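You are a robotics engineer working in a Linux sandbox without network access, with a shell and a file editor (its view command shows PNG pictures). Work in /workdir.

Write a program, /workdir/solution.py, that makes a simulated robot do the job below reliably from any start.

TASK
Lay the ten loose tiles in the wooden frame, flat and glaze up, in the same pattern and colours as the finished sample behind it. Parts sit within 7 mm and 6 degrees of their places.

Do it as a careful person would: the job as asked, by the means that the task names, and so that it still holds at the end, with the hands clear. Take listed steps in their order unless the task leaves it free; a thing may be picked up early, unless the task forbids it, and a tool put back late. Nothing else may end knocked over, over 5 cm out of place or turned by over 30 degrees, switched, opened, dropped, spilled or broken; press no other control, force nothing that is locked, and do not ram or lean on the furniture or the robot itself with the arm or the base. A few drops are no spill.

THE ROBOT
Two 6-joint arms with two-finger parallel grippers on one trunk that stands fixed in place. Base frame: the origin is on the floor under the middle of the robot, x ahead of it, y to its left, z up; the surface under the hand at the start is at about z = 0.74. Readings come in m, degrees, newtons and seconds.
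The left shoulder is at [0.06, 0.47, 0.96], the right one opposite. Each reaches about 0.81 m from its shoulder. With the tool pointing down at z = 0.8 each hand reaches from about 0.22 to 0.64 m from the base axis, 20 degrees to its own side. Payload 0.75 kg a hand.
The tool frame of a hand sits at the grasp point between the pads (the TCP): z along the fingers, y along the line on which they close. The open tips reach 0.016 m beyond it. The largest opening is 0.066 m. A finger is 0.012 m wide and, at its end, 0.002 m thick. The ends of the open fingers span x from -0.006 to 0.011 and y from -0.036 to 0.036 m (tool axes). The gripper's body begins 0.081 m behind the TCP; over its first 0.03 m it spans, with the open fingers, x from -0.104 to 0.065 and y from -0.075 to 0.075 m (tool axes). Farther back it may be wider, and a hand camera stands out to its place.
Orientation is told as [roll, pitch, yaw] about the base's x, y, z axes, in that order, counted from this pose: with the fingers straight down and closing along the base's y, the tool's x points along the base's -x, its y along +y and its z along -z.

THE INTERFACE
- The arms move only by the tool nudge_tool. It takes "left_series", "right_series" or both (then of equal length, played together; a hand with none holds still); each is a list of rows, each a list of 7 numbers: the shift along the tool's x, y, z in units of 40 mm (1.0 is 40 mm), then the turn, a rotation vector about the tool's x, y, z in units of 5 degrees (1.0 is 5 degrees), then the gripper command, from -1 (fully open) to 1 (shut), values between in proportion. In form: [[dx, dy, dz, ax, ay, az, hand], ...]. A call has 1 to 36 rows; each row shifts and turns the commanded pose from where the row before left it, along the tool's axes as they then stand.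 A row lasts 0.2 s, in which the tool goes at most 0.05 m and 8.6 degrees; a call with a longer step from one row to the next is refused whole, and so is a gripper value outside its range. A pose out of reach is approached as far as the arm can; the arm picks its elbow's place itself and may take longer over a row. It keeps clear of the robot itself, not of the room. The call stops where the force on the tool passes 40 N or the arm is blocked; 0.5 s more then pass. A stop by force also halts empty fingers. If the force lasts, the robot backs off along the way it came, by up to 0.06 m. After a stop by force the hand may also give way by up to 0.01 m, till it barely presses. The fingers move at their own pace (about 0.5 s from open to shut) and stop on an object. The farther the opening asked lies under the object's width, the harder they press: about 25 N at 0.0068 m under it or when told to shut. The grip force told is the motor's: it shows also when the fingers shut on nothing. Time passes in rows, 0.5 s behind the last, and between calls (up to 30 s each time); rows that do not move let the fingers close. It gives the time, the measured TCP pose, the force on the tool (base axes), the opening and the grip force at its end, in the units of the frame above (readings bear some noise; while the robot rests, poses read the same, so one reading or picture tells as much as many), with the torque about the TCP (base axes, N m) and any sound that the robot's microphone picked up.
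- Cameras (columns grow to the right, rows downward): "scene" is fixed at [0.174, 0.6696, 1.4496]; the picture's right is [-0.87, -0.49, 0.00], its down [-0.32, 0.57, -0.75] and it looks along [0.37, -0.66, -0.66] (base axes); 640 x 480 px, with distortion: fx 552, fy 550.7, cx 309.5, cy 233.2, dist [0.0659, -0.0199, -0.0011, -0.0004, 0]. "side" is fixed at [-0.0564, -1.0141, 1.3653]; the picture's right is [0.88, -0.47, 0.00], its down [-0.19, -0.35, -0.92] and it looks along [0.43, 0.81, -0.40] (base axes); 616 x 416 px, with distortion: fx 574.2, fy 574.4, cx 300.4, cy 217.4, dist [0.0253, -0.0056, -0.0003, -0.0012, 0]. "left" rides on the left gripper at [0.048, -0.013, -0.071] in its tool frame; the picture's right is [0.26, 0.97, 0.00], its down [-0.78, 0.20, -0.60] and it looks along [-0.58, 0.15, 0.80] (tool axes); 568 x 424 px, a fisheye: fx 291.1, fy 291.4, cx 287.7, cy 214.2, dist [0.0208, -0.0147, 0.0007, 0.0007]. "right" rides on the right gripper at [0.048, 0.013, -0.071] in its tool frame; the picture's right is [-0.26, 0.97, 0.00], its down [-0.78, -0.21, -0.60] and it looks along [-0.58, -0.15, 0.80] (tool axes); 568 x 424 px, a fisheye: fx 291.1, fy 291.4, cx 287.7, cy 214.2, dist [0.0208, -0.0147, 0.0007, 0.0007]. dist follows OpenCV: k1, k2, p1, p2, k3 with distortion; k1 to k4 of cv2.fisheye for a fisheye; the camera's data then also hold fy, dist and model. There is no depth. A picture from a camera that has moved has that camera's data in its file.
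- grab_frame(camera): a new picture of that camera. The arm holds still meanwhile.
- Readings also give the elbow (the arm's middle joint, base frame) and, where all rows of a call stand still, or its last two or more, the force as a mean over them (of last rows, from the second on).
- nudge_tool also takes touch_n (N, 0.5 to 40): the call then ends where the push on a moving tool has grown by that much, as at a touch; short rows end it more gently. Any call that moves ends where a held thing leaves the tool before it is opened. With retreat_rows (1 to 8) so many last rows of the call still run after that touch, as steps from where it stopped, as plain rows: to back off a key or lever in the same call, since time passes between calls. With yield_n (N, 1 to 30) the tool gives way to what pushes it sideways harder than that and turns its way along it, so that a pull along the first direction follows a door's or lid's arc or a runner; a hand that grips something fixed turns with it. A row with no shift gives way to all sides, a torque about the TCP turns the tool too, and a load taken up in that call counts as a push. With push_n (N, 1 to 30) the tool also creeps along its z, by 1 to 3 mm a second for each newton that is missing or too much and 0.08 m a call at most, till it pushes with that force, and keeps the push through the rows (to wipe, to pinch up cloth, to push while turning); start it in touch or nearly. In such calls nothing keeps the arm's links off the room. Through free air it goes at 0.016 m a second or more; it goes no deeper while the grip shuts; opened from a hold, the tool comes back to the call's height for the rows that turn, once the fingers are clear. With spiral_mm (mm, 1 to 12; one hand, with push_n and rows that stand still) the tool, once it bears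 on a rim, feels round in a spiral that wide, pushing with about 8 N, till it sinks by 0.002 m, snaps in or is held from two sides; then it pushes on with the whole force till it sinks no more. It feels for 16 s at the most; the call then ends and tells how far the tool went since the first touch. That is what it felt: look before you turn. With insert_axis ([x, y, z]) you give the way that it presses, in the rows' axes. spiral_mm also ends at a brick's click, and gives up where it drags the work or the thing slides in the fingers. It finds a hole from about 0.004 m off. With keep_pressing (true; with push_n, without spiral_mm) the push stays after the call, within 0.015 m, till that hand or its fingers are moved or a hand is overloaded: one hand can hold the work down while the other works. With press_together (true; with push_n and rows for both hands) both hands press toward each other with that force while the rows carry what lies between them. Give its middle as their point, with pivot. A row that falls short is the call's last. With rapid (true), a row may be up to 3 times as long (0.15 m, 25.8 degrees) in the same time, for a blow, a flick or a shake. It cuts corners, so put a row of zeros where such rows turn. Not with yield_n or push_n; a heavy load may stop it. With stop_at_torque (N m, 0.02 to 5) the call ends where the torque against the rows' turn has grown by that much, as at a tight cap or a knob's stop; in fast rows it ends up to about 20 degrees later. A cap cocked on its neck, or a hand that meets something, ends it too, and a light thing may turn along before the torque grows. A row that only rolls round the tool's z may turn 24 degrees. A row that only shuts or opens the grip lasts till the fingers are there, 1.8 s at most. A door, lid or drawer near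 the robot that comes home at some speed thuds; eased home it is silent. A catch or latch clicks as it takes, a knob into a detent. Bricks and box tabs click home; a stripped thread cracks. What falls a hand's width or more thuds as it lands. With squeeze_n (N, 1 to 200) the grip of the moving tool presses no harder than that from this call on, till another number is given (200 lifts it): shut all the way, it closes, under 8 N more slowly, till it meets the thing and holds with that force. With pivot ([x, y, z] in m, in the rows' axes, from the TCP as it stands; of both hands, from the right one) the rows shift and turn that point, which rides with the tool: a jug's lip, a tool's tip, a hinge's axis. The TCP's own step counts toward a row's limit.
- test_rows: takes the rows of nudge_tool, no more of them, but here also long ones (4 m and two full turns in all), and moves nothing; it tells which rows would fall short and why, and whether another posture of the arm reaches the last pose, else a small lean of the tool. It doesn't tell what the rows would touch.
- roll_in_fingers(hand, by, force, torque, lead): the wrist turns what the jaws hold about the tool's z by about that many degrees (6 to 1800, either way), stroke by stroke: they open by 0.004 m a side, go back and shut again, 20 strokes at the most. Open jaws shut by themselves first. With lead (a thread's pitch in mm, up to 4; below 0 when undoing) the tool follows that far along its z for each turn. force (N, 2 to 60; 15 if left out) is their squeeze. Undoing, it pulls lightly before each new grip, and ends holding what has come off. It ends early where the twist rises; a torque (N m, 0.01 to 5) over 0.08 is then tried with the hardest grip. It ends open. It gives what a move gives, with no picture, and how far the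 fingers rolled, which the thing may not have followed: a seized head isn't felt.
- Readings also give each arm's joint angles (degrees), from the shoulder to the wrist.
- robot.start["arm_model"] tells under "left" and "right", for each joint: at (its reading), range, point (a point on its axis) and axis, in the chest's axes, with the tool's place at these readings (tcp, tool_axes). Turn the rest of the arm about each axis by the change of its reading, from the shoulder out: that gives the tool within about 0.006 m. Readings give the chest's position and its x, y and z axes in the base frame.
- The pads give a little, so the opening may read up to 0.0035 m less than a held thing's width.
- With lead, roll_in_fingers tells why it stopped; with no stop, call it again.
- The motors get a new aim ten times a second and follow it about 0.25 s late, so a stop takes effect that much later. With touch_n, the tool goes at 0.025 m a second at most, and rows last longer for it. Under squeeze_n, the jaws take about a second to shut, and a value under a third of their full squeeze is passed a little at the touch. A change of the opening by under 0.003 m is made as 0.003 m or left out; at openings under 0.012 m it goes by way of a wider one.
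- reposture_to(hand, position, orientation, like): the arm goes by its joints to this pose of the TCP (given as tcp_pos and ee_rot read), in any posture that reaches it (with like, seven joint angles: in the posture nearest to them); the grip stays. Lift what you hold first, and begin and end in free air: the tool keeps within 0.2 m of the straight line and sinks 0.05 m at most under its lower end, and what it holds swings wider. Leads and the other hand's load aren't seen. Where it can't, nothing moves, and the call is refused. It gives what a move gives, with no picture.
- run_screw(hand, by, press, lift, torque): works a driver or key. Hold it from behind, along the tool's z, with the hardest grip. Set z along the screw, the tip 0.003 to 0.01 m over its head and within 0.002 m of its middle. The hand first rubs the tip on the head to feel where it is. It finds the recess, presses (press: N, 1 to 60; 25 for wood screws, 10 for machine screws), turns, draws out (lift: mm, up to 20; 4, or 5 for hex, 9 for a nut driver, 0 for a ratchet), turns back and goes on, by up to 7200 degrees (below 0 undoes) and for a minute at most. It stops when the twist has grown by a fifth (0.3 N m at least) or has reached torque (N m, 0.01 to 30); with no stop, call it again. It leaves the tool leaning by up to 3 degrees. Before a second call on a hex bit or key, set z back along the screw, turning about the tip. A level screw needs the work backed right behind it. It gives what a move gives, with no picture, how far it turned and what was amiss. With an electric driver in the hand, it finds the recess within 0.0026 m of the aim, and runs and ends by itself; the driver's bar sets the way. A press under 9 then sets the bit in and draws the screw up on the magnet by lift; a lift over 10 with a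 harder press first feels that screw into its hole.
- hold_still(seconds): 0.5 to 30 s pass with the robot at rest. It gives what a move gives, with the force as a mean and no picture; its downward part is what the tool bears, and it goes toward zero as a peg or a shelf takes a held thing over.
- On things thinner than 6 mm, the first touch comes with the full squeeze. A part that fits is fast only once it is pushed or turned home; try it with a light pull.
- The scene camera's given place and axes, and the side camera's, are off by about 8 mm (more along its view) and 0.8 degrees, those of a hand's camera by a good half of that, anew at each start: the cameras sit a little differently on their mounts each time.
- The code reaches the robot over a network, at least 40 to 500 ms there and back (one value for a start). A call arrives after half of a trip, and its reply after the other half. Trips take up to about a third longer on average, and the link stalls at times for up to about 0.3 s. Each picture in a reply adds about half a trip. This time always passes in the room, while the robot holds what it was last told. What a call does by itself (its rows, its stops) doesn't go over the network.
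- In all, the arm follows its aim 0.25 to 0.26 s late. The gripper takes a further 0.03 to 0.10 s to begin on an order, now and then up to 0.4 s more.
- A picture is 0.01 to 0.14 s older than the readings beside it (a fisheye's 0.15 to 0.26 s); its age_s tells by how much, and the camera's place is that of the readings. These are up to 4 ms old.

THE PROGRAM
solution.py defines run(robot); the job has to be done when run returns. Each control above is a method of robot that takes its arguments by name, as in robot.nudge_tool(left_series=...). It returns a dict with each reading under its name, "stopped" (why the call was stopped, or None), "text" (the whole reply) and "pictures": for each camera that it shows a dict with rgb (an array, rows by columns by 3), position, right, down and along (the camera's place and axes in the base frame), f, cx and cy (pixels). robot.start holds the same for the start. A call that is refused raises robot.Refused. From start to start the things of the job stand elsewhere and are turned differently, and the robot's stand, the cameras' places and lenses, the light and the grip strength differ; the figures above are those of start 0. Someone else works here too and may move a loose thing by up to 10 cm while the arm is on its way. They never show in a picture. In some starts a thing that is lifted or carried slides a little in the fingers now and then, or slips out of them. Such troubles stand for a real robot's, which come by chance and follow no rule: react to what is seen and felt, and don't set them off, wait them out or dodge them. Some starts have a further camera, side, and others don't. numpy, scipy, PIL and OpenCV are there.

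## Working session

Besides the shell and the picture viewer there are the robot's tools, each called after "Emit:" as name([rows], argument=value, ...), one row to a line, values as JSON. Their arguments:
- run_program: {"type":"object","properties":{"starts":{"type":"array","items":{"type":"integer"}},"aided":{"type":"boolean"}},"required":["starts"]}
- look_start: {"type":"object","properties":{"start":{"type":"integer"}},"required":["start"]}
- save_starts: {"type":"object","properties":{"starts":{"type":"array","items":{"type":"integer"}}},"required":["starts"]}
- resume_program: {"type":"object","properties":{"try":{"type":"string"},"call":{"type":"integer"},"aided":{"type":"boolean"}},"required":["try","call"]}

Start 0 reads:
clock: 0.0
left_tcp_pos: [0.2776, 0.0775, 1.0641]
left_ee_rot: [0.7, 0.5, -0.2]
left_ft_force: [-0.7, 0.4, -0.5]
left_torque: [-0.02, -0.05, 0.0]
left_finger_gap: 0.066
left_finger_force: 0.1
left_joint angles: [60.9, 19.2, 0.0, 63.2, 0.1, 98.6, 60.7]
left_elbow: [0.135, 0.335, 1.224]
right_tcp_pos: [0.3238, -0.1384, 1.0516]
right_ee_rot: [-0.4, 0.7, 0.3]
right_ft_force: [0.7, 0.0, 0.1]
right_torque: [-0.01, 0.01, 0.0]
right_finger_gap: 0.066
right_finger_force: 0.0
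right_joint angles: [51.3, 13.2, 0.0, 74.3, 0.3, 93.2, 51.0]
right_elbow: [0.1391, -0.3709, 1.2381]
chest position: [0.0001, 0.0001, 0.9601]
chest axes: [[1.0, 0.0, 0.0], [0.0, 1.0, 0.0], [0.0, 0.0, 1.0]]
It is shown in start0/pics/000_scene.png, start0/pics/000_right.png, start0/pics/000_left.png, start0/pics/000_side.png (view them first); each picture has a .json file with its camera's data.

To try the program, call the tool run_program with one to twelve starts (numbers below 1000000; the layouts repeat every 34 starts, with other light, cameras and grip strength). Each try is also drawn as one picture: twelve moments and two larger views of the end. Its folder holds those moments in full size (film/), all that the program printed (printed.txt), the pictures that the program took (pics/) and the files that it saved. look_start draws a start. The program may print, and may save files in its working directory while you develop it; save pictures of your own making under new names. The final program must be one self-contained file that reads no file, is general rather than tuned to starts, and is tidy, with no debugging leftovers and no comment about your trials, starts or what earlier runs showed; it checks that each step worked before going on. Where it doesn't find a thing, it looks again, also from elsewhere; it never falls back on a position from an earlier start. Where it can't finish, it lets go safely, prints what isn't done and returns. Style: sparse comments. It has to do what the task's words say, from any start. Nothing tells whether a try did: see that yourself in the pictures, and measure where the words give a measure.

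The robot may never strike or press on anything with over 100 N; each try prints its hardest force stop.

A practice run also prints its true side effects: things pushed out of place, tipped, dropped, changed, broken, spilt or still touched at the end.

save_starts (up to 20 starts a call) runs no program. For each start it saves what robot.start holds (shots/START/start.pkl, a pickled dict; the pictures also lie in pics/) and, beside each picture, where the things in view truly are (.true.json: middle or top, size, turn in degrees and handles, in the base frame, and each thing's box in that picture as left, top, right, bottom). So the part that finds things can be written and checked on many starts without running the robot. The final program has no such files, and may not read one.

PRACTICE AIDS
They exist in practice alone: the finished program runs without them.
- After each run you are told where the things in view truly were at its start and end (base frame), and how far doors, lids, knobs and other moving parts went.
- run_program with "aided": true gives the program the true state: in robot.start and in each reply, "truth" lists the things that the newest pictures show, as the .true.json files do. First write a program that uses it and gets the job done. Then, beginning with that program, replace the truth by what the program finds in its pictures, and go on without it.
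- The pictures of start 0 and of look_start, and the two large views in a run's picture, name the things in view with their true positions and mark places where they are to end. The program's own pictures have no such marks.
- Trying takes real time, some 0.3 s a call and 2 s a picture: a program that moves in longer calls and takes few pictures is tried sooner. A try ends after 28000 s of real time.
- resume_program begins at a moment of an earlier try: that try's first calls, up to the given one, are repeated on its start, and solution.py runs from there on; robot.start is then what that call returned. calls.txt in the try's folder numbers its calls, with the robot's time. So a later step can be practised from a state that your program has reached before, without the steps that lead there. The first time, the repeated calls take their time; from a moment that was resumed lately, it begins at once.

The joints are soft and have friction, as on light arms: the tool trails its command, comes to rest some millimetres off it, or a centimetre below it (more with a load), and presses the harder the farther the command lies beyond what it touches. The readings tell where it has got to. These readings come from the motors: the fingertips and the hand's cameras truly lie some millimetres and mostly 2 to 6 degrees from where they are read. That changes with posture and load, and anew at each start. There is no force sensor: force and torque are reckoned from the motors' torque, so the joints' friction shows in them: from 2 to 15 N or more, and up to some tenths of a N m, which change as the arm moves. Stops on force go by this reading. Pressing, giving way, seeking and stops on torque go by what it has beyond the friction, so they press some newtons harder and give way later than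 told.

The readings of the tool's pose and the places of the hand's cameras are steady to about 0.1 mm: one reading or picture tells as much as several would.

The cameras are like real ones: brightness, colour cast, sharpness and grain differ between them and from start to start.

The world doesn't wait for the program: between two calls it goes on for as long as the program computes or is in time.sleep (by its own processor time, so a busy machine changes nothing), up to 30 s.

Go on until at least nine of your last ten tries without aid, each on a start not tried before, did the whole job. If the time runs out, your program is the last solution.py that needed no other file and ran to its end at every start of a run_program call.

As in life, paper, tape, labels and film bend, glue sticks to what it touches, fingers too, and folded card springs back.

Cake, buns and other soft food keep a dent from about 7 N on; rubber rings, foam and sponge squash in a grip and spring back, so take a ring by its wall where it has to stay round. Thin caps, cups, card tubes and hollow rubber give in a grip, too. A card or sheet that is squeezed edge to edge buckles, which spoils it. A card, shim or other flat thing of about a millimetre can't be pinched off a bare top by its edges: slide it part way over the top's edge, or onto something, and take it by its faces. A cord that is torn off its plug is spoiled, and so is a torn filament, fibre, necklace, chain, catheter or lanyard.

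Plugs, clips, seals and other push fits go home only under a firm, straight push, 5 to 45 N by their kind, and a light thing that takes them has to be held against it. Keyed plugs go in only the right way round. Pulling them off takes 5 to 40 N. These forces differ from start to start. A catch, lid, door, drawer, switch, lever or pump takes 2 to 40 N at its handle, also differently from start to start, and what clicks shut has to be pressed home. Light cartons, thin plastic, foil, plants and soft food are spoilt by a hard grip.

```bash
cd /workdir; ls -laR . | head -50; cat start0/pics/*.json; nproc; free -g; python3 -c "import cv2, scipy, numpy; print(cv2.__version__, scipy.__version__, numpy.__version__)"; pip list 2>/dev/null
```

```text
.:
total 16
drwxr-xr-x  4 agent agent 4096 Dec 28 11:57 .
drwxr-xr-x 22 root  root  4096 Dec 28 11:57 ..
drwxr-xr-x  2 agent agent 4096 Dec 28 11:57 pics
drwxr-xr-x  3 agent agent 4096 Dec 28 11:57 start0

./pics:
total 8
drwxr-xr-x 2 agent agent 4096 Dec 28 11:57 .
drwxr-xr-x 4 agent agent 4096 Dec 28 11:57 ..

./start0:
total 12
drwxr-xr-x 3 agent agent 4096 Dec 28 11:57 .
drwxr-xr-x 4 agent agent 4096 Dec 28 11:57 ..
drwxr-xr-x 2 agent agent 4096 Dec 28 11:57 pics

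./start0/pics:
total 1424
drwxr-xr-x 2 agent agent   4096 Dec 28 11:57 .
drwxr-xr-x 3 agent agent   4096 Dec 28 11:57 ..
-rw-r--r-- 1 agent agent    273 Jan  1  1970 000_left.json
-rw-r--r-- 1 agent agent 278770 Jan  1  1970 000_left.png
-rw-r--r-- 1 agent agent    276 Jan  1  1970 000_right.json
-rw-r--r-- 1 agent agent 324601 Jan  1  1970 000_right.png
-rw-r--r-- 1 agent agent    278 Jan  1  1970 000_scene.json
-rw-r--r-- 1 agent agent 456728 Jan  1  1970 000_scene.png
-rw-r--r-- 1 agent agent    279 Jan  1  1970 000_side.json
-rw-r--r-- 1 agent agent 361016 Jan  1  1970 000_side.png
{"position": [0.2299, 0.064, 1.1348], "right": [-0.2518, 0.9677, 0.0141], "down": [0.7816, 0.1948, 0.5926], "along": [0.5707, 0.1603, -0.8054], "f": 291.1, "cx": 287.7, "cy": 214.2, "fy": 291.4, "dist": [0.0208, -0.0147, 0.0007, 0.0007], "model": "fisheye", "age_s": 0.151}{"position": [0.2771, -0.1246, 1.1238], "right": [0.2512, 0.9678, -0.0099], "down": [0.7831, -0.1972, 0.5898], "along": [0.5689, -0.156, -0.8075], "f": 291.1, "cx": 287.7, "cy": 214.2, "fy": 291.4, "dist": [0.0208, -0.0147, 0.0007, 0.0007], "model": "fisheye", "age_s": 0.249}{"position": [0.174, 0.6696, 1.4496], "right": [-0.8726, -0.4884, 0.0], "down": [-0.3217, 0.5748, -0.7524], "along": [0.3675, -0.6565, -0.6587], "f": 552.0, "cx": 309.5, "cy": 233.2, "fy": 550.7, "dist": [0.0659, -0.0199, -0.0011, -0.0004, 0], "model": "radial", "age_s": 0.074}{"position": [-0.0564, -1.0141, 1.3653], "right": [0.8819, -0.4714, 0.0], "down": [-0.1895, -0.3545, -0.9157], "along": [0.4317, 0.8075, -0.402], "f": 574.2, "cx": 300.4, "cy": 217.4, "fy": 574.4, "dist": [0.0253, -0.0056, -0.0003, -0.0012, 0], "model": "radial", "age_s": 0.118}2
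               total        used        free      shared  buff/cache   available
Mem:               3           0           3           0           0           3
Swap:              0           0           0
4.12.0 1.16.1 2.3.5
```

View /workdir/start0/pics/000_scene.png

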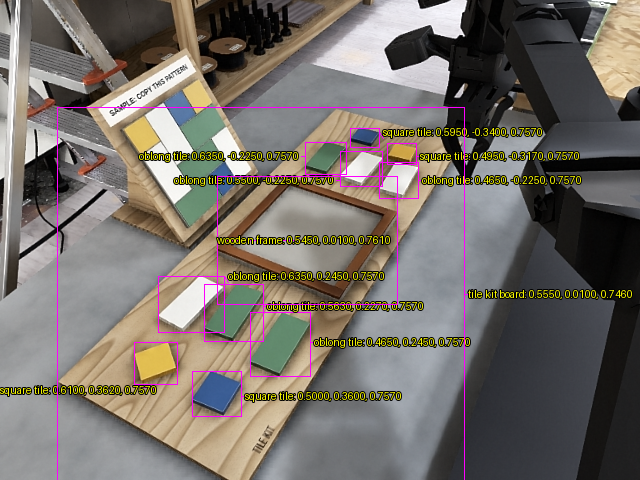

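View /workdir/start0/pics/000_right.png

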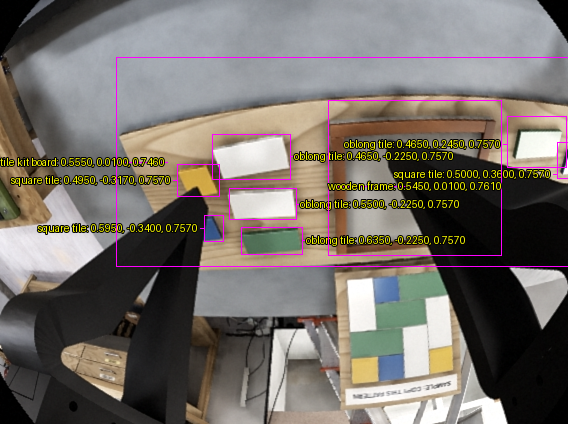

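View /workdir/start0/pics/000_left.png

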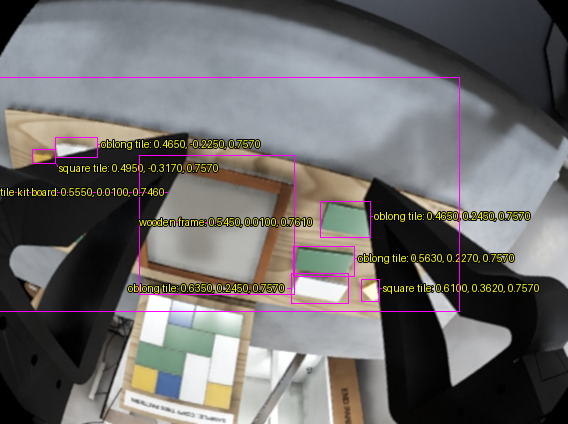

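View /workdir/start0/pics/000_side.png

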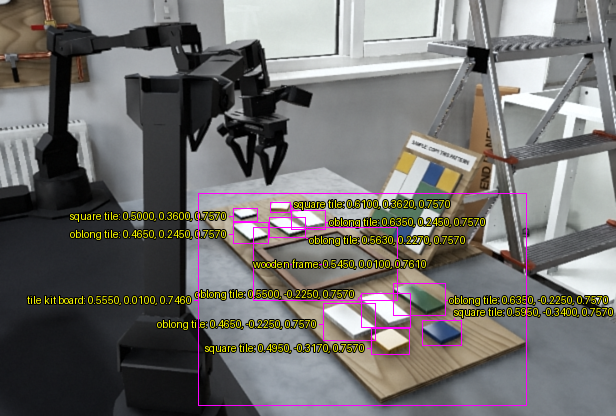

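Emit:
save_starts(starts=[0,1,2,3,4,5,6,7,8,9,10,11,12,13,14,15,16,17,18,19])

```text
shots/0: start.pkl, pics/000_scene.true.json, pics/000_right.true.json, pics/000_left.true.json, pics/000_side.true.json
shots/1: start.pkl, pics/000_scene.true.json, pics/000_right.true.json, pics/000_left.true.json, pics/000_side.true.json
shots/2: start.pkl, pics/000_scene.true.json, pics/000_right.true.json, pics/000_left.true.json, pics/000_side.true.json
shots/3: start.pkl, pics/000_scene.true.json, pics/000_right.true.json, pics/000_left.true.json, pics/000_side.true.json
shots/4: start.pkl, pics/000_scene.true.json, pics/000_right.true.json, pics/000_left.true.json, pics/000_side.true.json
shots/5: start.pkl, pics/000_scene.true.json, pics/000_right.true.json, pics/000_left.true.json, pics/000_side.true.json
shots/6: start.pkl, pics/000_scene.true.json, pics/000_right.true.json, pics/000_left.true.json, pics/000_side.true.json
shots/7: start.pkl, pics/000_scene.true.json, pics/000_right.true.json, pics/000_left.true.json, pics/000_side.true.json
shots/8: start.pkl, pics/000_scene.true.json, pics/000_right.true.json, pics/000_left.true.json, pics/000_side.true.json
shots/9: start.pkl, pics/000_scene.true.json, pics/000_right.true.json, pics/000_left.true.json, pics/000_side.true.json
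shots/10: start.pkl, pics/000_scene.true.json, pics/000_right.true.json, pics/000_left.true.json, pics/000_side.true.json
shots/11: start.pkl, pics/000_scene.true.json, pics/000_right.true.json, pics/000_left.true.json, pics/000_side.true.json
shots/12: start.pkl, pics/000_scene.true.json, pics/000_right.true.json, pics/000_left.true.json, pics/000_side.true.json
shots/13: start.pkl, pics/000_scene.true.json, pics/000_right.true.json, pics/000_left.true.json, pics/000_side.true.json
shots/14: start.pkl, pics/000_scene.true.json, pics/000_right.true.json, pics/000_left.true.json, pics/000_side.true.json
shots/15: start.pkl, pics/000_scene.true.json, pics/000_right.true.json, pics/000_left.true.json, pics/000_side.true.json
shots/16: start.pkl, pics/000_scene.true.json, pics/000_right.true.json, pics/000_left.true.json, pics/000_side.true.json
shots/17: start.pkl, pics/000_scene.true.json, pics/000_right.true.json, pics/000_left.true.json, pics/000_side.true.json
shots/18: start.pkl, pics/000_scene.true.json, pics/000_right.true.json, pics/000_left.true.json, pics/000_side.true.json
shots/19: start.pkl, pics/000_scene.true.json, pics/000_right.true.json, pics/000_left.true.json, pics/000_side.true.json
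```

Emit:
look_start(start=1)

```text
clock: 0.0
left_tcp_pos: [0.3278, 0.1301, 1.0044]
left_ee_rot: [0.7, 0.6, -0.2]
left_ft_force: [0.3, -0.7, -0.3]
left_torque: [-0.02, 0.0, 0.01]
left_finger_gap: 0.0659
left_finger_force: 0.0
left_joint angles: [51.7, 15.5, 0.0, 80.1, 0.1, 85.4, 51.5]
left_elbow: [0.1451, 0.3619, 1.233]
right_tcp_pos: [0.3923, -0.2404, 1.0419]
right_ee_rot: [-0.4, 0.8, 0.2]
right_ft_force: [0.5, 1.0, -0.4]
right_torque: [0.01, 0.02, 0.03]
right_finger_gap: 0.0659
right_finger_force: 0.1
right_joint angles: [34.6, 9.3, 0.0, 81.7, 0.2, 89.9, 34.3]
right_elbow: [0.148, -0.4092, 1.246]
chest position: [0.0, 0.0, 0.9599]
chest axes: [[1.0, 0.0, 0.0], [0.0, 1.0, 0.0], [0.0, 0.0, 1.0]]
pictures: runs/002_start1/pics/000_scene.png, runs/002_start1/pics/000_right.png, runs/002_start1/pics/000_left.png, runs/002_start1/pics/000_side.png
```

Emit:
save_starts(starts=[20,21,22,23,24,25,26,27,28,29,30,31,32,33,34,35,36,37,38,39])

```text
shots/20: start.pkl, pics/000_scene.true.json, pics/000_right.true.json, pics/000_left.true.json, pics/000_side.true.json
shots/21: start.pkl, pics/000_scene.true.json, pics/000_right.true.json, pics/000_left.true.json, pics/000_side.true.json
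shots/22: start.pkl, pics/000_scene.true.json, pics/000_right.true.json, pics/000_left.true.json, pics/000_side.true.json
shots/23: start.pkl, pics/000_scene.true.json, pics/000_right.true.json, pics/000_left.true.json, pics/000_side.true.json
shots/24: start.pkl, pics/000_scene.true.json, pics/000_right.true.json, pics/000_left.true.json, pics/000_side.true.json
shots/25: start.pkl, pics/000_scene.true.json, pics/000_right.true.json, pics/000_left.true.json, pics/000_side.true.json
shots/26: start.pkl, pics/000_scene.true.json, pics/000_right.true.json, pics/000_left.true.json, pics/000_side.true.json
shots/27: start.pkl, pics/000_scene.true.json, pics/000_right.true.json, pics/000_left.true.json, pics/000_side.true.json
shots/28: start.pkl, pics/000_scene.true.json, pics/000_right.true.json, pics/000_left.true.json, pics/000_side.true.json
shots/29: start.pkl, pics/000_scene.true.json, pics/000_right.true.json, pics/000_left.true.json, pics/000_side.true.json
shots/30: start.pkl, pics/000_scene.true.json, pics/000_right.true.json, pics/000_left.true.json, pics/000_side.true.json
shots/31: start.pkl, pics/000_scene.true.json, pics/000_right.true.json, pics/000_left.true.json, pics/000_side.true.json
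shots/32: start.pkl, pics/000_scene.true.json, pics/000_right.true.json, pics/000_left.true.json, pics/000_side.true.json
shots/33: start.pkl, pics/000_scene.true.json, pics/000_right.true.json, pics/000_left.true.json, pics/000_side.true.json
shots/34: start.pkl, pics/000_scene.true.json, pics/000_right.true.json, pics/000_left.true.json, pics/000_side.true.json
shots/35: start.pkl, pics/000_scene.true.json, pics/000_right.true.json, pics/000_left.true.json, pics/000_side.true.json
shots/36: start.pkl, pics/000_scene.true.json, pics/000_right.true.json, pics/000_left.true.json, pics/000_side.true.json
shots/37: start.pkl, pics/000_scene.true.json, pics/000_right.true.json, pics/000_left.true.json, pics/000_side.true.json
shots/38: start.pkl, pics/000_scene.true.json, pics/000_right.true.json, pics/000_left.true.json, pics/000_side.true.json
shots/39: start.pkl, pics/000_scene.true.json, pics/000_right.true.json, pics/000_left.true.json, pics/000_side.true.json
```

```bash
cd /workdir; ls shots/0 shots/0/pics; cat shots/0/pics/000_scene.true.json; echo; cat shots/1/pics/000_scene.true.json; python3 -c "
import pickle
d=pickle.load(open('shots/0/start.pkl','rb'))
for k,v in d.items():
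    if k=='pictures':
        for c,p in v.items(): print(c,{a:(b if a!='rgb' else b.shape) for a,b in p.items()})
    else: print(k,repr(v))
"
```

```text
shots/0:
pics
start.pkl

shots/0/pics:
000_left.json
000_left.png
000_left.true.json
000_right.json
000_right.png
000_right.true.json
000_scene.json
000_scene.png
000_scene.true.json
000_side.json
000_side.png
000_side.true.json
{"time_s": 0.0, "things": [{"name": "oblong tile", "centre": [0.465, 0.245, 0.757], "size": [0.102, 0.05, 0.01], "yaw": -87.0, "tilt": 0, "foot_top_z": [0.752, 0.762], "box": [250, 312, 310, 376]}, {"name": "square tile", "centre": [0.5, 0.36, 0.757], "size": [0.05, 0.05, 0.01], "yaw": -85.0, "tilt": 0, "foot_top_z": [0.752, 0.762], "box": [192, 371, 241, 416]}, {"name": "oblong tile", "centre": [0.55, -0.225, 0.757], "size": [0.102, 0.05, 0.01], "yaw": -92.0, "tilt": 0, "foot_top_z": [0.752, 0.762], "box": [340, 151, 382, 186]}, {"name": "oblong tile", "centre": [0.635, 0.245, 0.757], "size": [0.102, 0.05, 0.01], "yaw": -93.0, "tilt": 0, "foot_top_z": [0.752, 0.762], "box": [158, 276, 224, 332]}, {"name": "oblong tile", "centre": [0.635, -0.225, 0.757], "size": [0.102, 0.05, 0.01], "yaw": -88.0, "tilt": 0, "foot_top_z": [0.752, 0.762], "box": [305, 142, 346, 174]}, {"name": "oblong tile", "centre": [0.465, -0.225, 0.757], "size": [0.102, 0.05, 0.01], "yaw": -86.0, "tilt": 0, "foot_top_z": [0.752, 0.762], "box": [379, 162, 418, 198]}, {"name": "oblong tile", "centre": [0.563, 0.227, 0.757], "size": [0.102, 0.05, 0.01], "yaw": -85.0, "tilt": 0, "foot_top_z": [0.752, 0.762], "box": [204, 284, 263, 341]}, {"name": "square tile", "centre": [0.61, 0.362, 0.757], "size": [0.05, 0.05, 0.01], "yaw": 53.0, "tilt": 0, "foot_top_z": [0.752, 0.762], "box": [134, 342, 177, 384]}, {"name": "square tile", "centre":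 [0.595, -0.34, 0.757], "size": [0.05, 0.05, 0.01], "yaw": -87.0, "tilt": 0, "foot_top_z": [0.752, 0.762], "box": [350, 128, 379, 147]}, {"name": "square tile", "centre": [0.495, -0.317, 0.757], "size": [0.05, 0.05, 0.01], "yaw": 95.0, "tilt": 0, "foot_top_z": [0.752, 0.762], "box": [387, 143, 416, 164]}, {"name": "wooden frame", "centre": [0.545, 0.01, 0.761], "size": [0.244, 0.244, 0.019], "yaw": -90.0, "tilt": 0, "foot_top_z": [0.752, 0.771], "box": [217, 176, 397, 304]}, {"name": "tile kit board", "centre": [0.555, 0.01, 0.746], "size": [0.88, 0.32, 0.012], "yaw": -90.0, "tilt": 0, "foot_top_z": [0.74, 0.752], "box": [57, 107, 464, 483]}]}
{"time_s": 0.0, "things": [{"name": "oblong tile", "centre": [0.465, 0.245, 0.757], "size": [0.102, 0.05, 0.01], "yaw": -87.0, "tilt": 0, "foot_top_z": [0.752, 0.762], "box": [225, 183, 268, 221]}, {"name": "square tile", "centre": [0.5, 0.36, 0.757], "size": [0.05, 0.05, 0.01], "yaw": -85.0, "tilt": 0, "foot_top_z": [0.752, 0.762]}, {"name": "oblong tile", "centre": [0.55, -0.225, 0.757], "size": [0.102, 0.05, 0.01], "yaw": -92.0, "tilt": 0, "foot_top_z": [0.752, 0.762], "box": [398, 290, 453, 340]}, {"name": "oblong tile", "centre": [0.635, 0.245, 0.757], "size": [0.102, 0.05, 0.01], "yaw": -93.0, "tilt": 0, "foot_top_z": [0.752, 0.762], "box": [281, 148, 324, 184]}, {"name": "oblong tile", "centre": [0.635, -0.225, 0.757], "size": [0.102, 0.05, 0.01], "yaw": -88.0, "tilt": 0, "foot_top_z": [0.752, 0.762], "box": [426, 268, 482, 315]}, {"name": "oblong tile", "centre": [0.457, -0.209, 0.757], "size": [0.102, 0.05, 0.01], "yaw": -91.0, "tilt": 0, "foot_top_z": [0.752, 0.762], "box": [380, 317, 414, 360]}, {"name": "oblong tile", "centre": [0.55, 0.245, 0.757], "size": [0.102, 0.05, 0.01], "yaw": -91.0, "tilt": 0, "foot_top_z": [0.752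, 0.762], "box": [252, 166, 296, 202]}, {"name": "square tile", "centre": [0.595, 0.36, 0.757], "size": [0.05, 0.05, 0.01], "yaw": -94.0, "tilt": 0, "foot_top_z": [0.752, 0.762], "box": [244, 137, 273, 160]}, {"name": "square tile", "centre": [0.595, -0.34, 0.757], "size": [0.05, 0.05, 0.01], "yaw": -87.0, "tilt": 0, "foot_top_z": [0.752, 0.762], "box": [467, 323, 506, 358]}, {"name": "square tile", "centre": [0.5, -0.34, 0.757], "size": [0.05, 0.05, 0.01], "yaw": -96.0, "tilt": 0, "foot_top_z": [0.752, 0.762], "box": [434, 352, 472, 388]}, {"name": "wooden frame", "centre": [0.545, 0.01, 0.761], "size": [0.244, 0.244, 0.019], "yaw": -90.0, "tilt": 0, "foot_top_z": [0.752, 0.771], "box": [262, 182, 424, 315]}, {"name": "tile kit board", "centre": [0.555, 0.01, 0.746], "size": [0.88, 0.32, 0.012], "yaw": -90.0, "tilt": 0, "foot_top_z": [0.74, 0.752], "box": [168, 109, 565, 448]}]}stopped None
text 'clock: 0.0\nleft_tcp_pos: [0.2776, 0.0775, 1.0641]\nleft_ee_rot: [0.7, 0.5, -0.2]\nleft_ft_force: [-0.7, 0.4, -0.5]\nleft_torque: [-0.02, -0.05, 0.0]\nleft_finger_gap: 0.066\nleft_finger_force: 0.1\nleft_joint angles: [60.9, 19.2, 0.0, 63.2, 0.1, 98.6, 60.7]\nleft_elbow: [0.135, 0.335, 1.224]\nright_tcp_pos: [0.3238, -0.1384, 1.0516]\nright_ee_rot: [-0.4, 0.7, 0.3]\nright_ft_force: [0.7, 0.0, 0.1]\nright_torque: [-0.01, 0.01, 0.0]\nright_finger_gap: 0.066\nright_finger_force: 0.0\nright_joint angles: [51.3, 13.2, 0.0, 74.3, 0.3, 93.2, 51.0]\nright_elbow: [0.1391, -0.3709, 1.2381]\nchest position: [0.0001, 0.0001, 0.9601]\nchest axes: [[1.0, 0.0, 0.0], [0.0, 1.0, 0.0], [0.0, 0.0, 1.0]]'
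clock 0.0
left_tcp_pos [0.2776, 0.0775, 1.0641]
left_ee_rot [0.7, 0.5, -0.2]
left_ft_force [-0.7, 0.4, -0.5]
left_torque [-0.02, -0.05, 0.0]
left_finger_gap 0.066
left_finger_force 0.1
left_joint angles [60.9, 19.2, 0.0, 63.2, 0.1, 98.6, 60.7]
left_elbow [0.135, 0.335, 1.224]
right_tcp_pos [0.3238, -0.1384, 1.0516]
right_ee_rot [-0.4, 0.7, 0.3]
right_ft_force [0.7, 0.0, 0.1]
right_torque [-0.01, 0.01, 0.0]
right_finger_gap 0.066
right_finger_force 0.0
right_joint angles [51.3, 13.2, 0.0, 74.3, 0.3, 93.2, 51.0]
right_elbow [0.1391, -0.3709, 1.2381]
chest position [0.0001, 0.0001, 0.9601]
chest axes [[1.0, 0.0, 0.0], [0.0, 1.0, 0.0], [0.0, 0.0, 1.0]]
scene {'position': array([0.174 , 0.6696, 1.4496]), 'right': array([-0.8726, -0.4884,  0.    ]), 'down': array([-0.3217,  0.5748, -0.7524]), 'along': array([ 0.3675, -0.6565, -0.6587]), 'f': 552.0, 'cx': 309.5, 'cy': 233.2, 'fy': 550.7, 'dist': array([ 0.0659, -0.0199, -0.0011, -0.0004,  0.    ]), 'model': 'radial', 'age_s': 0.074, 'rgb': (480, 640, 3)}
right {'position': array([ 0.2771, -0.1246,  1.1238]), 'right': array([ 0.2512,  0.9678, -0.0099]), 'down': array([ 0.7831, -0.1972,  0.5898]), 'along': array([ 0.5689, -0.156 , -0.8075]), 'f': 291.1, 'cx': 287.7, 'cy': 214.2, 'fy': 291.4, 'dist': array([ 0.0208, -0.0147,  0.0007,  0.0007]), 'model': 'fisheye', 'age_s': 0.249, 'rgb': (424, 568, 3)}
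left {'position': array([0.2299, 0.064 , 1.1348]), 'right': array([-0.2518,  0.9677,  0.0141]), 'down': array([0.7816, 0.1948, 0.5926]), 'along': array([ 0.5707,  0.1603, -0.8054]), 'f': 291.1, 'cx': 287.7, 'cy': 214.2, 'fy': 291.4, 'dist': array([ 0.0208, -0.0147,  0.0007,  0.0007]), 'model': 'fisheye', 'age_s': 0.151, 'rgb': (424, 568, 3)}
side {'position': array([-0.0564, -1.0141,  1.3653]), 'right': array([ 0.8819, -0.4714,  0.    ]), 'down': array([-0.1895, -0.3545, -0.9157]), 'along': array([ 0.4317,  0.8075, -0.402 ]), 'f': 574.2, 'cx': 300.4, 'cy': 217.4, 'fy': 574.4, 'dist': array([ 0.0253, -0.0056, -0.0003, -0.0012,  0.    ]), 'model': 'radial', 'age_s': 0.118, 'rgb': (416, 616, 3)}
arm_model {'left': {'at': [60.94, 19.16, 0.0, 63.19, 0.13, 98.56, 60.69], 'range': [[-175.0, 175.0], [-104.0, 70.0], [0.0, 0.0], [2.0, 178.0], [-175.0, 175.0], [-105.0, 126.0], [-175.0, 175.0]], 'point': [[0.06, 0.47, -0.048], [0.06, 0.47, 0.0], [0.06, 0.47, 0.0], [0.1352, 0.3348, 0.2638], [0.2315, 0.1615, 0.2904], [0.2796, 0.0749, 0.3037], [0.2786, 0.0762, 0.199]], 'axis': [[0.0, 0.0, -1.0], [0.8741, 0.4858, 0.0], [0.0, 0.0, 0.0], [0.8741, 0.4858, 0.0], [-0.4815, 0.8663, -0.133], [0.8742, 0.4855, -0.0023], [0.0098, -0.0129, 0.9999]], 'slides': [False, False, False, False, False, False, False], 'tcp': [0.2777, 0.0774, 0.104], 'tool_axes': [[-1.0, 0.0037, 0.009], [0.0039, 0.9999, 0.0128], [-0.009, 0.0129, -0.9999]]}, 'right': {'at': [51.34, 13.2, 0.0, 74.3, 0.29, 93.24, 51.02], 'range': [[-175.0, 175.0], [-104.0, 70.0], [0.0, 0.0], [2.0, 178.0], [-175.0, 175.0], [-105.0, 126.0], [-175.0, 175.0]], 'point': [[0.06, -0.47, -0.0481], [0.06, -0.47, 0.0], [0.06, -0.47, 0.0], [0.139, -0.3712, 0.2785], [0.2638, -0.2152, 0.2872], [0.3262, -0.1372, 0.2915], [0.325, -0.1379, 0.1868]], 'axis': [[0.0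, 0.0, 1.0], [-0.7809, 0.6247, 0.0], [0.0, 0.0, 0.0], [-0.7809, 0.6247, 0.0], [0.6241, 0.7801, 0.0435], [-0.781, 0.6245, 0.0051], [-0.0121, -0.007, -0.9999]], 'slides': [False, False, False, False, False, False, False], 'tcp': [0.3239, -0.1386, 0.0918], 'tool_axes': [[-0.9999, -0.0051, 0.0114], [-0.0052, 1.0, -0.007], [-0.0113, -0.007, -0.9999]]}}
```

```bash
cd /workdir; mkdir -p dev view; cat > dev/mont.py <<'EOF'
import pickle, numpy as np, cv2, sys
def load(s): return pickle.load(open(f'/workdir/shots/{s}/start.pkl','rb'))
def montage(imgs, cols, w, h, labels=None):
    out=[]
    for i,im in enumerate(imgs):
        im=cv2.resize(im,(w,h),interpolation=cv2.INTER_AREA)
        if labels: cv2.putText(im,str(labels[i]),(4,18),cv2.FONT_HERSHEY_SIMPLEX,0.6,(255,0,255),2)
        out.append(im)
    while len(out)%cols: out.append(np.zeros((h,w,3),np.uint8))
    return np.vstack([np.hstack(out[i:i+cols]) for i in range(0,len(out),cols)])
if __name__=='__main__':
    for k,rng in enumerate([range(0,12),range(12,24),range(24,36)]):
        ims=[load(s)['pictures']['scene']['rgb'] for s in rng]
        cv2.imwrite(f'/workdir/view/scene{k}.png',montage(ims,4,480,360,list(rng))[:,:,::-1])
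EOF
python3 dev/mont.py
python3 - <<'EOF'
import json,pickle,numpy as np
for s in range(40):
    d=pickle.load(open(f'/workdir/shots/{s}/start.pkl','rb'))
    t=json.load(open(f'/workdir/shots/{s}/pics/000_scene.true.json'))['things']
    fr=[x for x in t if x['name']=='wooden frame']
    bd=[x for x in t if x['name']=='tile kit board']
    print(s,list(d['pictures']),len(t),set(x['name'] for x in t)-{'wooden frame','tile kit board','oblong tile','square tile'},[(x['centre'],x['yaw'],x['size']) for x in fr+bd],np.round(d['pictures']['scene']['position'],2),d['pictures']['scene']['rgb'].shape,d['pictures']['left']['rgb'].shape,d['chest position'])
EOF
```

```text
0 ['scene', 'right', 'left', 'side'] 12 set() [([0.545, 0.01, 0.761], -90.0, [0.244, 0.244, 0.019]), ([0.555, 0.01, 0.746], -90.0, [0.88, 0.32, 0.012])] [0.17 0.67 1.45] (480, 640, 3) (424, 568, 3) [0.0001, 0.0001, 0.9601]
1 ['scene', 'right', 'left', 'side'] 12 set() [([0.545, 0.01, 0.761], -90.0, [0.244, 0.244, 0.019]), ([0.555, 0.01, 0.746], -90.0, [0.88, 0.32, 0.012])] [-0.06 -0.59  1.86] (480, 640, 3) (424, 568, 3) [0.0, 0.0, 0.9599]
2 ['scene', 'right', 'left', 'side'] 12 set() [([0.545, 0.01, 0.761], -90.0, [0.244, 0.244, 0.019]), ([0.555, 0.01, 0.746], -90.0, [0.88, 0.32, 0.012])] [0.25 0.73 1.37] (480, 640, 3) (424, 568, 3) [0.0, 0.0, 0.9601]
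3 ['scene', 'right', 'left', 'side'] 12 set() [([0.545, 0.01, 0.761], -90.0, [0.244, 0.244, 0.019]), ([0.555, 0.01, 0.746], -90.0, [0.88, 0.32, 0.012])] [0.24 0.75 1.39] (480, 640, 3) (424, 568, 3) [-0.0, 0.0, 0.9599]
4 ['scene', 'right', 'left', 'side'] 12 set() [([0.545, 0.01, 0.761], -90.0, [0.244, 0.244, 0.019]), ([0.555, 0.01, 0.746], -90.0, [0.88, 0.32, 0.012])] [ 0.31 -0.5   1.63] (480, 640, 3) (424, 568, 3) [-0.0001, 0.0001, 0.9599]
5 ['scene', 'right', 'left', 'side'] 12 set() [([0.545, -0.04, 0.761], -90.0, [0.244, 0.244, 0.019]), ([0.555, -0.04, 0.746], -90.0, [0.88, 0.32, 0.012])] [-0.03 -0.68  1.86] (480, 640, 3) (424, 568, 3) [-0.0001, 0.0001, 0.9599]
6 ['scene', 'right', 'left', 'side'] 12 set() [([0.545, 0.01, 0.761], -90.0, [0.244, 0.244, 0.019]), ([0.555, 0.01, 0.746], -90.0, [0.88, 0.32, 0.012])] [ 0.16 -0.41  1.63] (480, 640, 3) (424, 568, 3) [0.0001, -0.0001, 0.96]
7 ['scene', 'right', 'left', 'side'] 12 set() [([0.545, 0.01, 0.761], -90.0, [0.244, 0.244, 0.019]), ([0.555, 0.01, 0.746], -90.0, [0.88, 0.32, 0.012])] [1.   0.52 1.41] (480, 640, 3) (424, 568, 3) [0.0001, -0.0001, 0.9601]
8 ['scene', 'right', 'left', 'side'] 11 {'tile backer board'} [] [0.2  0.44 1.73] (480, 640, 3) (424, 568, 3) [0.0001, -0.0001, 0.9598]
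9 ['scene', 'right', 'left', 'side'] 12 set() [([0.545, -0.04, 0.761], -90.0, [0.244, 0.244, 0.019]), ([0.555, -0.04, 0.746], -90.0, [0.88, 0.32, 0.012])] [ 0.3  -0.66  1.54] (480, 640, 3) (424, 568, 3) [-0.0002, 0.0001, 0.96]
10 ['scene', 'right', 'left', 'side'] 12 set() [([0.545, 0.01, 0.761], -90.0, [0.244, 0.244, 0.019]), ([0.555, 0.01, 0.746], -90.0, [0.88, 0.32, 0.012])] [ 0.29 -0.73  1.39] (480, 640, 3) (424, 568, 3) [-0.0003, 0.0, 0.9601]
11 ['scene', 'right', 'left', 'side'] 12 set() [([0.545, 0.01, 0.761], -90.0, [0.244, 0.244, 0.019]), ([0.555, 0.01, 0.746], -90.0, [0.88, 0.32, 0.012])] [0.29 0.75 1.4 ] (480, 640, 3) (424, 568, 3) [-0.0001, -0.0001, 0.9601]
12 ['scene', 'right', 'left', 'side'] 12 set() [([0.545, 0.01, 0.761], -90.0, [0.244, 0.244, 0.019]), ([0.555, 0.01, 0.746], -90.0, [0.88, 0.32, 0.012])] [0.3  0.7  1.44] (480, 640, 3) (424, 568, 3) [0.0001, -0.0, 0.96]
13 ['scene', 'right', 'left', 'side'] 13 {'tile backer board'} [([0.545, 0.01, 0.761], -90.0, [0.244, 0.244, 0.019]), ([0.555, 0.01, 0.746], -90.0, [0.88, 0.32, 0.012])] [0.28 0.66 1.51] (480, 640, 3) (424, 568, 3) [0.0, 0.0001, 0.9601]
14 ['scene', 'right', 'left', 'side'] 12 set() [([0.595, 0.01, 0.761], -90.0, [0.244, 0.244, 0.019]), ([0.605, 0.01, 0.746], -90.0, [0.88, 0.32, 0.012])] [ 0.34 -0.39  1.78] (480, 640, 3) (424, 568, 3) [-0.0001, 0.0, 0.96]
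15 ['scene', 'right', 'left', 'side'] 13 {'finished sample'} [([0.545, 0.01, 0.761], -90.0, [0.244, 0.244, 0.019]), ([0.555, 0.01, 0.746], -90.0, [0.88, 0.32, 0.012])] [1.03 0.79 1.7 ] (480, 640, 3) (424, 568, 3) [0.0001, 0.0002, 0.9601]
16 ['scene', 'right', 'left', 'side'] 12 set() [([0.545, 0.01, 0.761], -90.0, [0.244, 0.244, 0.019]), ([0.555, 0.01, 0.746], -90.0, [0.88, 0.32, 0.012])] [0.26 0.73 1.38] (480, 640, 3) (424, 568, 3) [-0.0, -0.0, 0.96]
17 ['scene', 'right', 'left', 'side'] 12 set() [([0.545, 0.01, 0.761], -90.0, [0.244, 0.244, 0.019]), ([0.555, 0.01, 0.746], -90.0, [0.88, 0.32, 0.012])] [0.06 0.97 1.59] (480, 640, 3) (424, 568, 3) [0.0001, -0.0001, 0.9599]
18 ['scene', 'right', 'left', 'side'] 12 set() [([0.545, -0.04, 0.761], -90.0, [0.244, 0.244, 0.019]), ([0.555, -0.04, 0.746], -90.0, [0.88, 0.32, 0.012])] [0.61 0.56 1.55] (480, 640, 3) (424, 568, 3) [0.0001, 0.0, 0.9599]
19 ['scene', 'right', 'left', 'side'] 12 set() [([0.545, 0.01, 0.761], -90.0, [0.244, 0.244, 0.019]), ([0.555, 0.01, 0.746], -90.0, [0.88, 0.32, 0.012])] [0.25 0.68 1.45] (480, 640, 3) (424, 568, 3) [0.0, -0.0002, 0.96]
20 ['scene', 'right', 'left', 'side'] 12 set() [([0.545, 0.01, 0.761], -90.0, [0.244, 0.244, 0.019]), ([0.555, 0.01, 0.746], -90.0, [0.88, 0.32, 0.012])] [0.28 0.61 1.56] (480, 640, 3) (424, 568, 3) [-0.0001, -0.0001, 0.9599]
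21 ['scene', 'right', 'left', 'side'] 12 set() [([0.545, 0.01, 0.761], -90.0, [0.244, 0.244, 0.019]), ([0.555, 0.01, 0.746], -90.0, [0.88, 0.32, 0.012])] [0.14 0.62 1.47] (480, 640, 3) (424, 568, 3) [-0.0001, 0.0001, 0.96]
22 ['scene', 'right', 'left', 'side'] 12 set() [([0.545, 0.01, 0.761], -90.0, [0.244, 0.244, 0.019]), ([0.555, 0.01, 0.746], -90.0, [0.88, 0.32, 0.012])] [0.14 1.   1.59] (480, 640, 3) (424, 568, 3) [-0.0001, 0.0, 0.9601]
23 ['scene', 'right', 'left', 'side'] 12 set() [([0.545, 0.01, 0.761], -90.0, [0.244, 0.244, 0.019]), ([0.555, 0.01, 0.746], -90.0, [0.88, 0.32, 0.012])] [0.32 0.61 1.57] (480, 640, 3) (424, 568, 3) [-0.0, -0.0001, 0.9601]
24 ['scene', 'right', 'left', 'side'] 10 set() [] [0.1  0.98 1.56] (480, 640, 3) (424, 568, 3) [0.0001, 0.0002, 0.9601]
25 ['scene', 'right', 'left', 'side'] 12 set() [([0.595, 0.01, 0.761], -90.0, [0.244, 0.244, 0.019]), ([0.605, 0.01, 0.746], -90.0, [0.88, 0.32, 0.012])] [0.16 0.68 1.37] (480, 640, 3) (424, 568, 3) [-0.0001, -0.0002, 0.96]
26 ['scene', 'right', 'left', 'side'] 12 set() [([0.545, 0.01, 0.761], -90.0, [0.244, 0.244, 0.019]), ([0.555, 0.01, 0.746], -90.0, [0.88, 0.32, 0.012])] [ 0.34 -0.74  1.38] (480, 640, 3) (424, 568, 3) [0.0002, 0.0, 0.9599]
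27 ['scene', 'right', 'left', 'side'] 12 set() [([0.545, 0.01, 0.761], -90.0, [0.244, 0.244, 0.019]), ([0.555, 0.01, 0.746], -90.0, [0.88, 0.32, 0.012])] [0.24 0.68 1.48] (480, 640, 3) (424, 568, 3) [-0.0002, -0.0, 0.9601]
28 ['scene', 'right', 'left', 'side'] 12 set() [([0.545, -0.04, 0.761], -90.0, [0.244, 0.244, 0.019]), ([0.555, -0.04, 0.746], -90.0, [0.88, 0.32, 0.012])] [0.26 0.64 1.45] (480, 640, 3) (424, 568, 3) [0.0001, 0.0001, 0.9599]
29 ['scene', 'right', 'left', 'side'] 12 set() [([0.545, 0.01, 0.761], -90.0, [0.244, 0.244, 0.019]), ([0.555, 0.01, 0.746], -90.0, [0.88, 0.32, 0.012])] [0.22 0.47 1.64] (480, 640, 3) (424, 568, 3) [-0.0001, 0.0003, 0.9599]
30 ['scene', 'right', 'left', 'side'] 12 set() [([0.545, -0.04, 0.761], -90.0, [0.244, 0.244, 0.019]), ([0.555, -0.04, 0.746], -90.0, [0.88, 0.32, 0.012])] [ 0.16 -0.72  1.39] (480, 640, 3) (424, 568, 3) [-0.0001, 0.0001, 0.9599]
31 ['scene', 'right', 'left', 'side'] 12 set() [([0.545, 0.01, 0.761], -90.0, [0.244, 0.244, 0.019]), ([0.555, 0.01, 0.746], -90.0, [0.88, 0.32, 0.012])] [ 0.25 -0.62  1.5 ] (480, 640, 3) (424, 568, 3) [-0.0001, 0.0, 0.9599]
32 ['scene', 'right', 'left', 'side'] 12 set() [([0.545, 0.01, 0.761], -90.0, [0.244, 0.244, 0.019]), ([0.555, 0.01, 0.746], -90.0, [0.88, 0.32, 0.012])] [ 0.32 -0.67  1.46] (480, 640, 3) (424, 568, 3) [0.0, -0.0001, 0.96]
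33 ['scene', 'right', 'left', 'side'] 12 set() [([0.545, 0.01, 0.761], -90.0, [0.244, 0.244, 0.019]), ([0.555, 0.01, 0.746], -90.0, [0.88, 0.32, 0.012])] [0.09 0.65 1.4 ] (480, 640, 3) (424, 568, 3) [0.0001, -0.0001, 0.96]
34 ['scene', 'right', 'left', 'side'] 12 set() [([0.545, 0.01, 0.761], -90.0, [0.244, 0.244, 0.019]), ([0.555, 0.01, 0.746], -90.0, [0.88, 0.32, 0.012])] [ 0.29 -0.44  1.73] (480, 640, 3) (424, 568, 3) [-0.0001, 0.0, 0.9601]
35 ['scene', 'right', 'left', 'side'] 12 set() [([0.545, 0.01, 0.761], -90.0, [0.244, 0.244, 0.019]), ([0.555, 0.01, 0.746], -90.0, [0.88, 0.32, 0.012])] [0.31 0.64 1.52] (480, 640, 3) (424, 568, 3) [-0.0, 0.0001, 0.9601]
36 ['scene', 'right', 'left', 'side'] 12 set() [([0.545, 0.01, 0.761], -90.0, [0.244, 0.244, 0.019]), ([0.555, 0.01, 0.746], -90.0, [0.88, 0.32, 0.012])] [ 0.32 -0.69  1.44] (480, 640, 3) (424, 568, 3) [0.0, -0.0001, 0.9599]
37 ['scene', 'right', 'left', 'side'] 12 set() [([0.545, 0.01, 0.761], -90.0, [0.244, 0.244, 0.019]), ([0.555, 0.01, 0.746], -90.0, [0.88, 0.32, 0.012])] [0.22 0.76 1.35] (480, 640, 3) (424, 568, 3) [0.0, 0.0001, 0.9599]
38 ['scene', 'right', 'left', 'side'] 12 set() [([0.545, 0.01, 0.761], -90.0, [0.244, 0.244, 0.019]), ([0.555, 0.01, 0.746], -90.0, [0.88, 0.32, 0.012])] [ 0.03 -0.7   1.71] (480, 640, 3) (424, 568, 3) [0.0001, 0.0001, 0.9601]
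39 ['scene', 'right', 'left', 'side'] 12 set() [([0.545, -0.04, 0.761], -90.0, [0.244, 0.244, 0.019]), ([0.555, -0.04, 0.746], -90.0, [0.88, 0.32, 0.012])] [-0.    0.54  1.91] (480, 640, 3) (424, 568, 3) [-0.0003, -0.0001, 0.9601]
```

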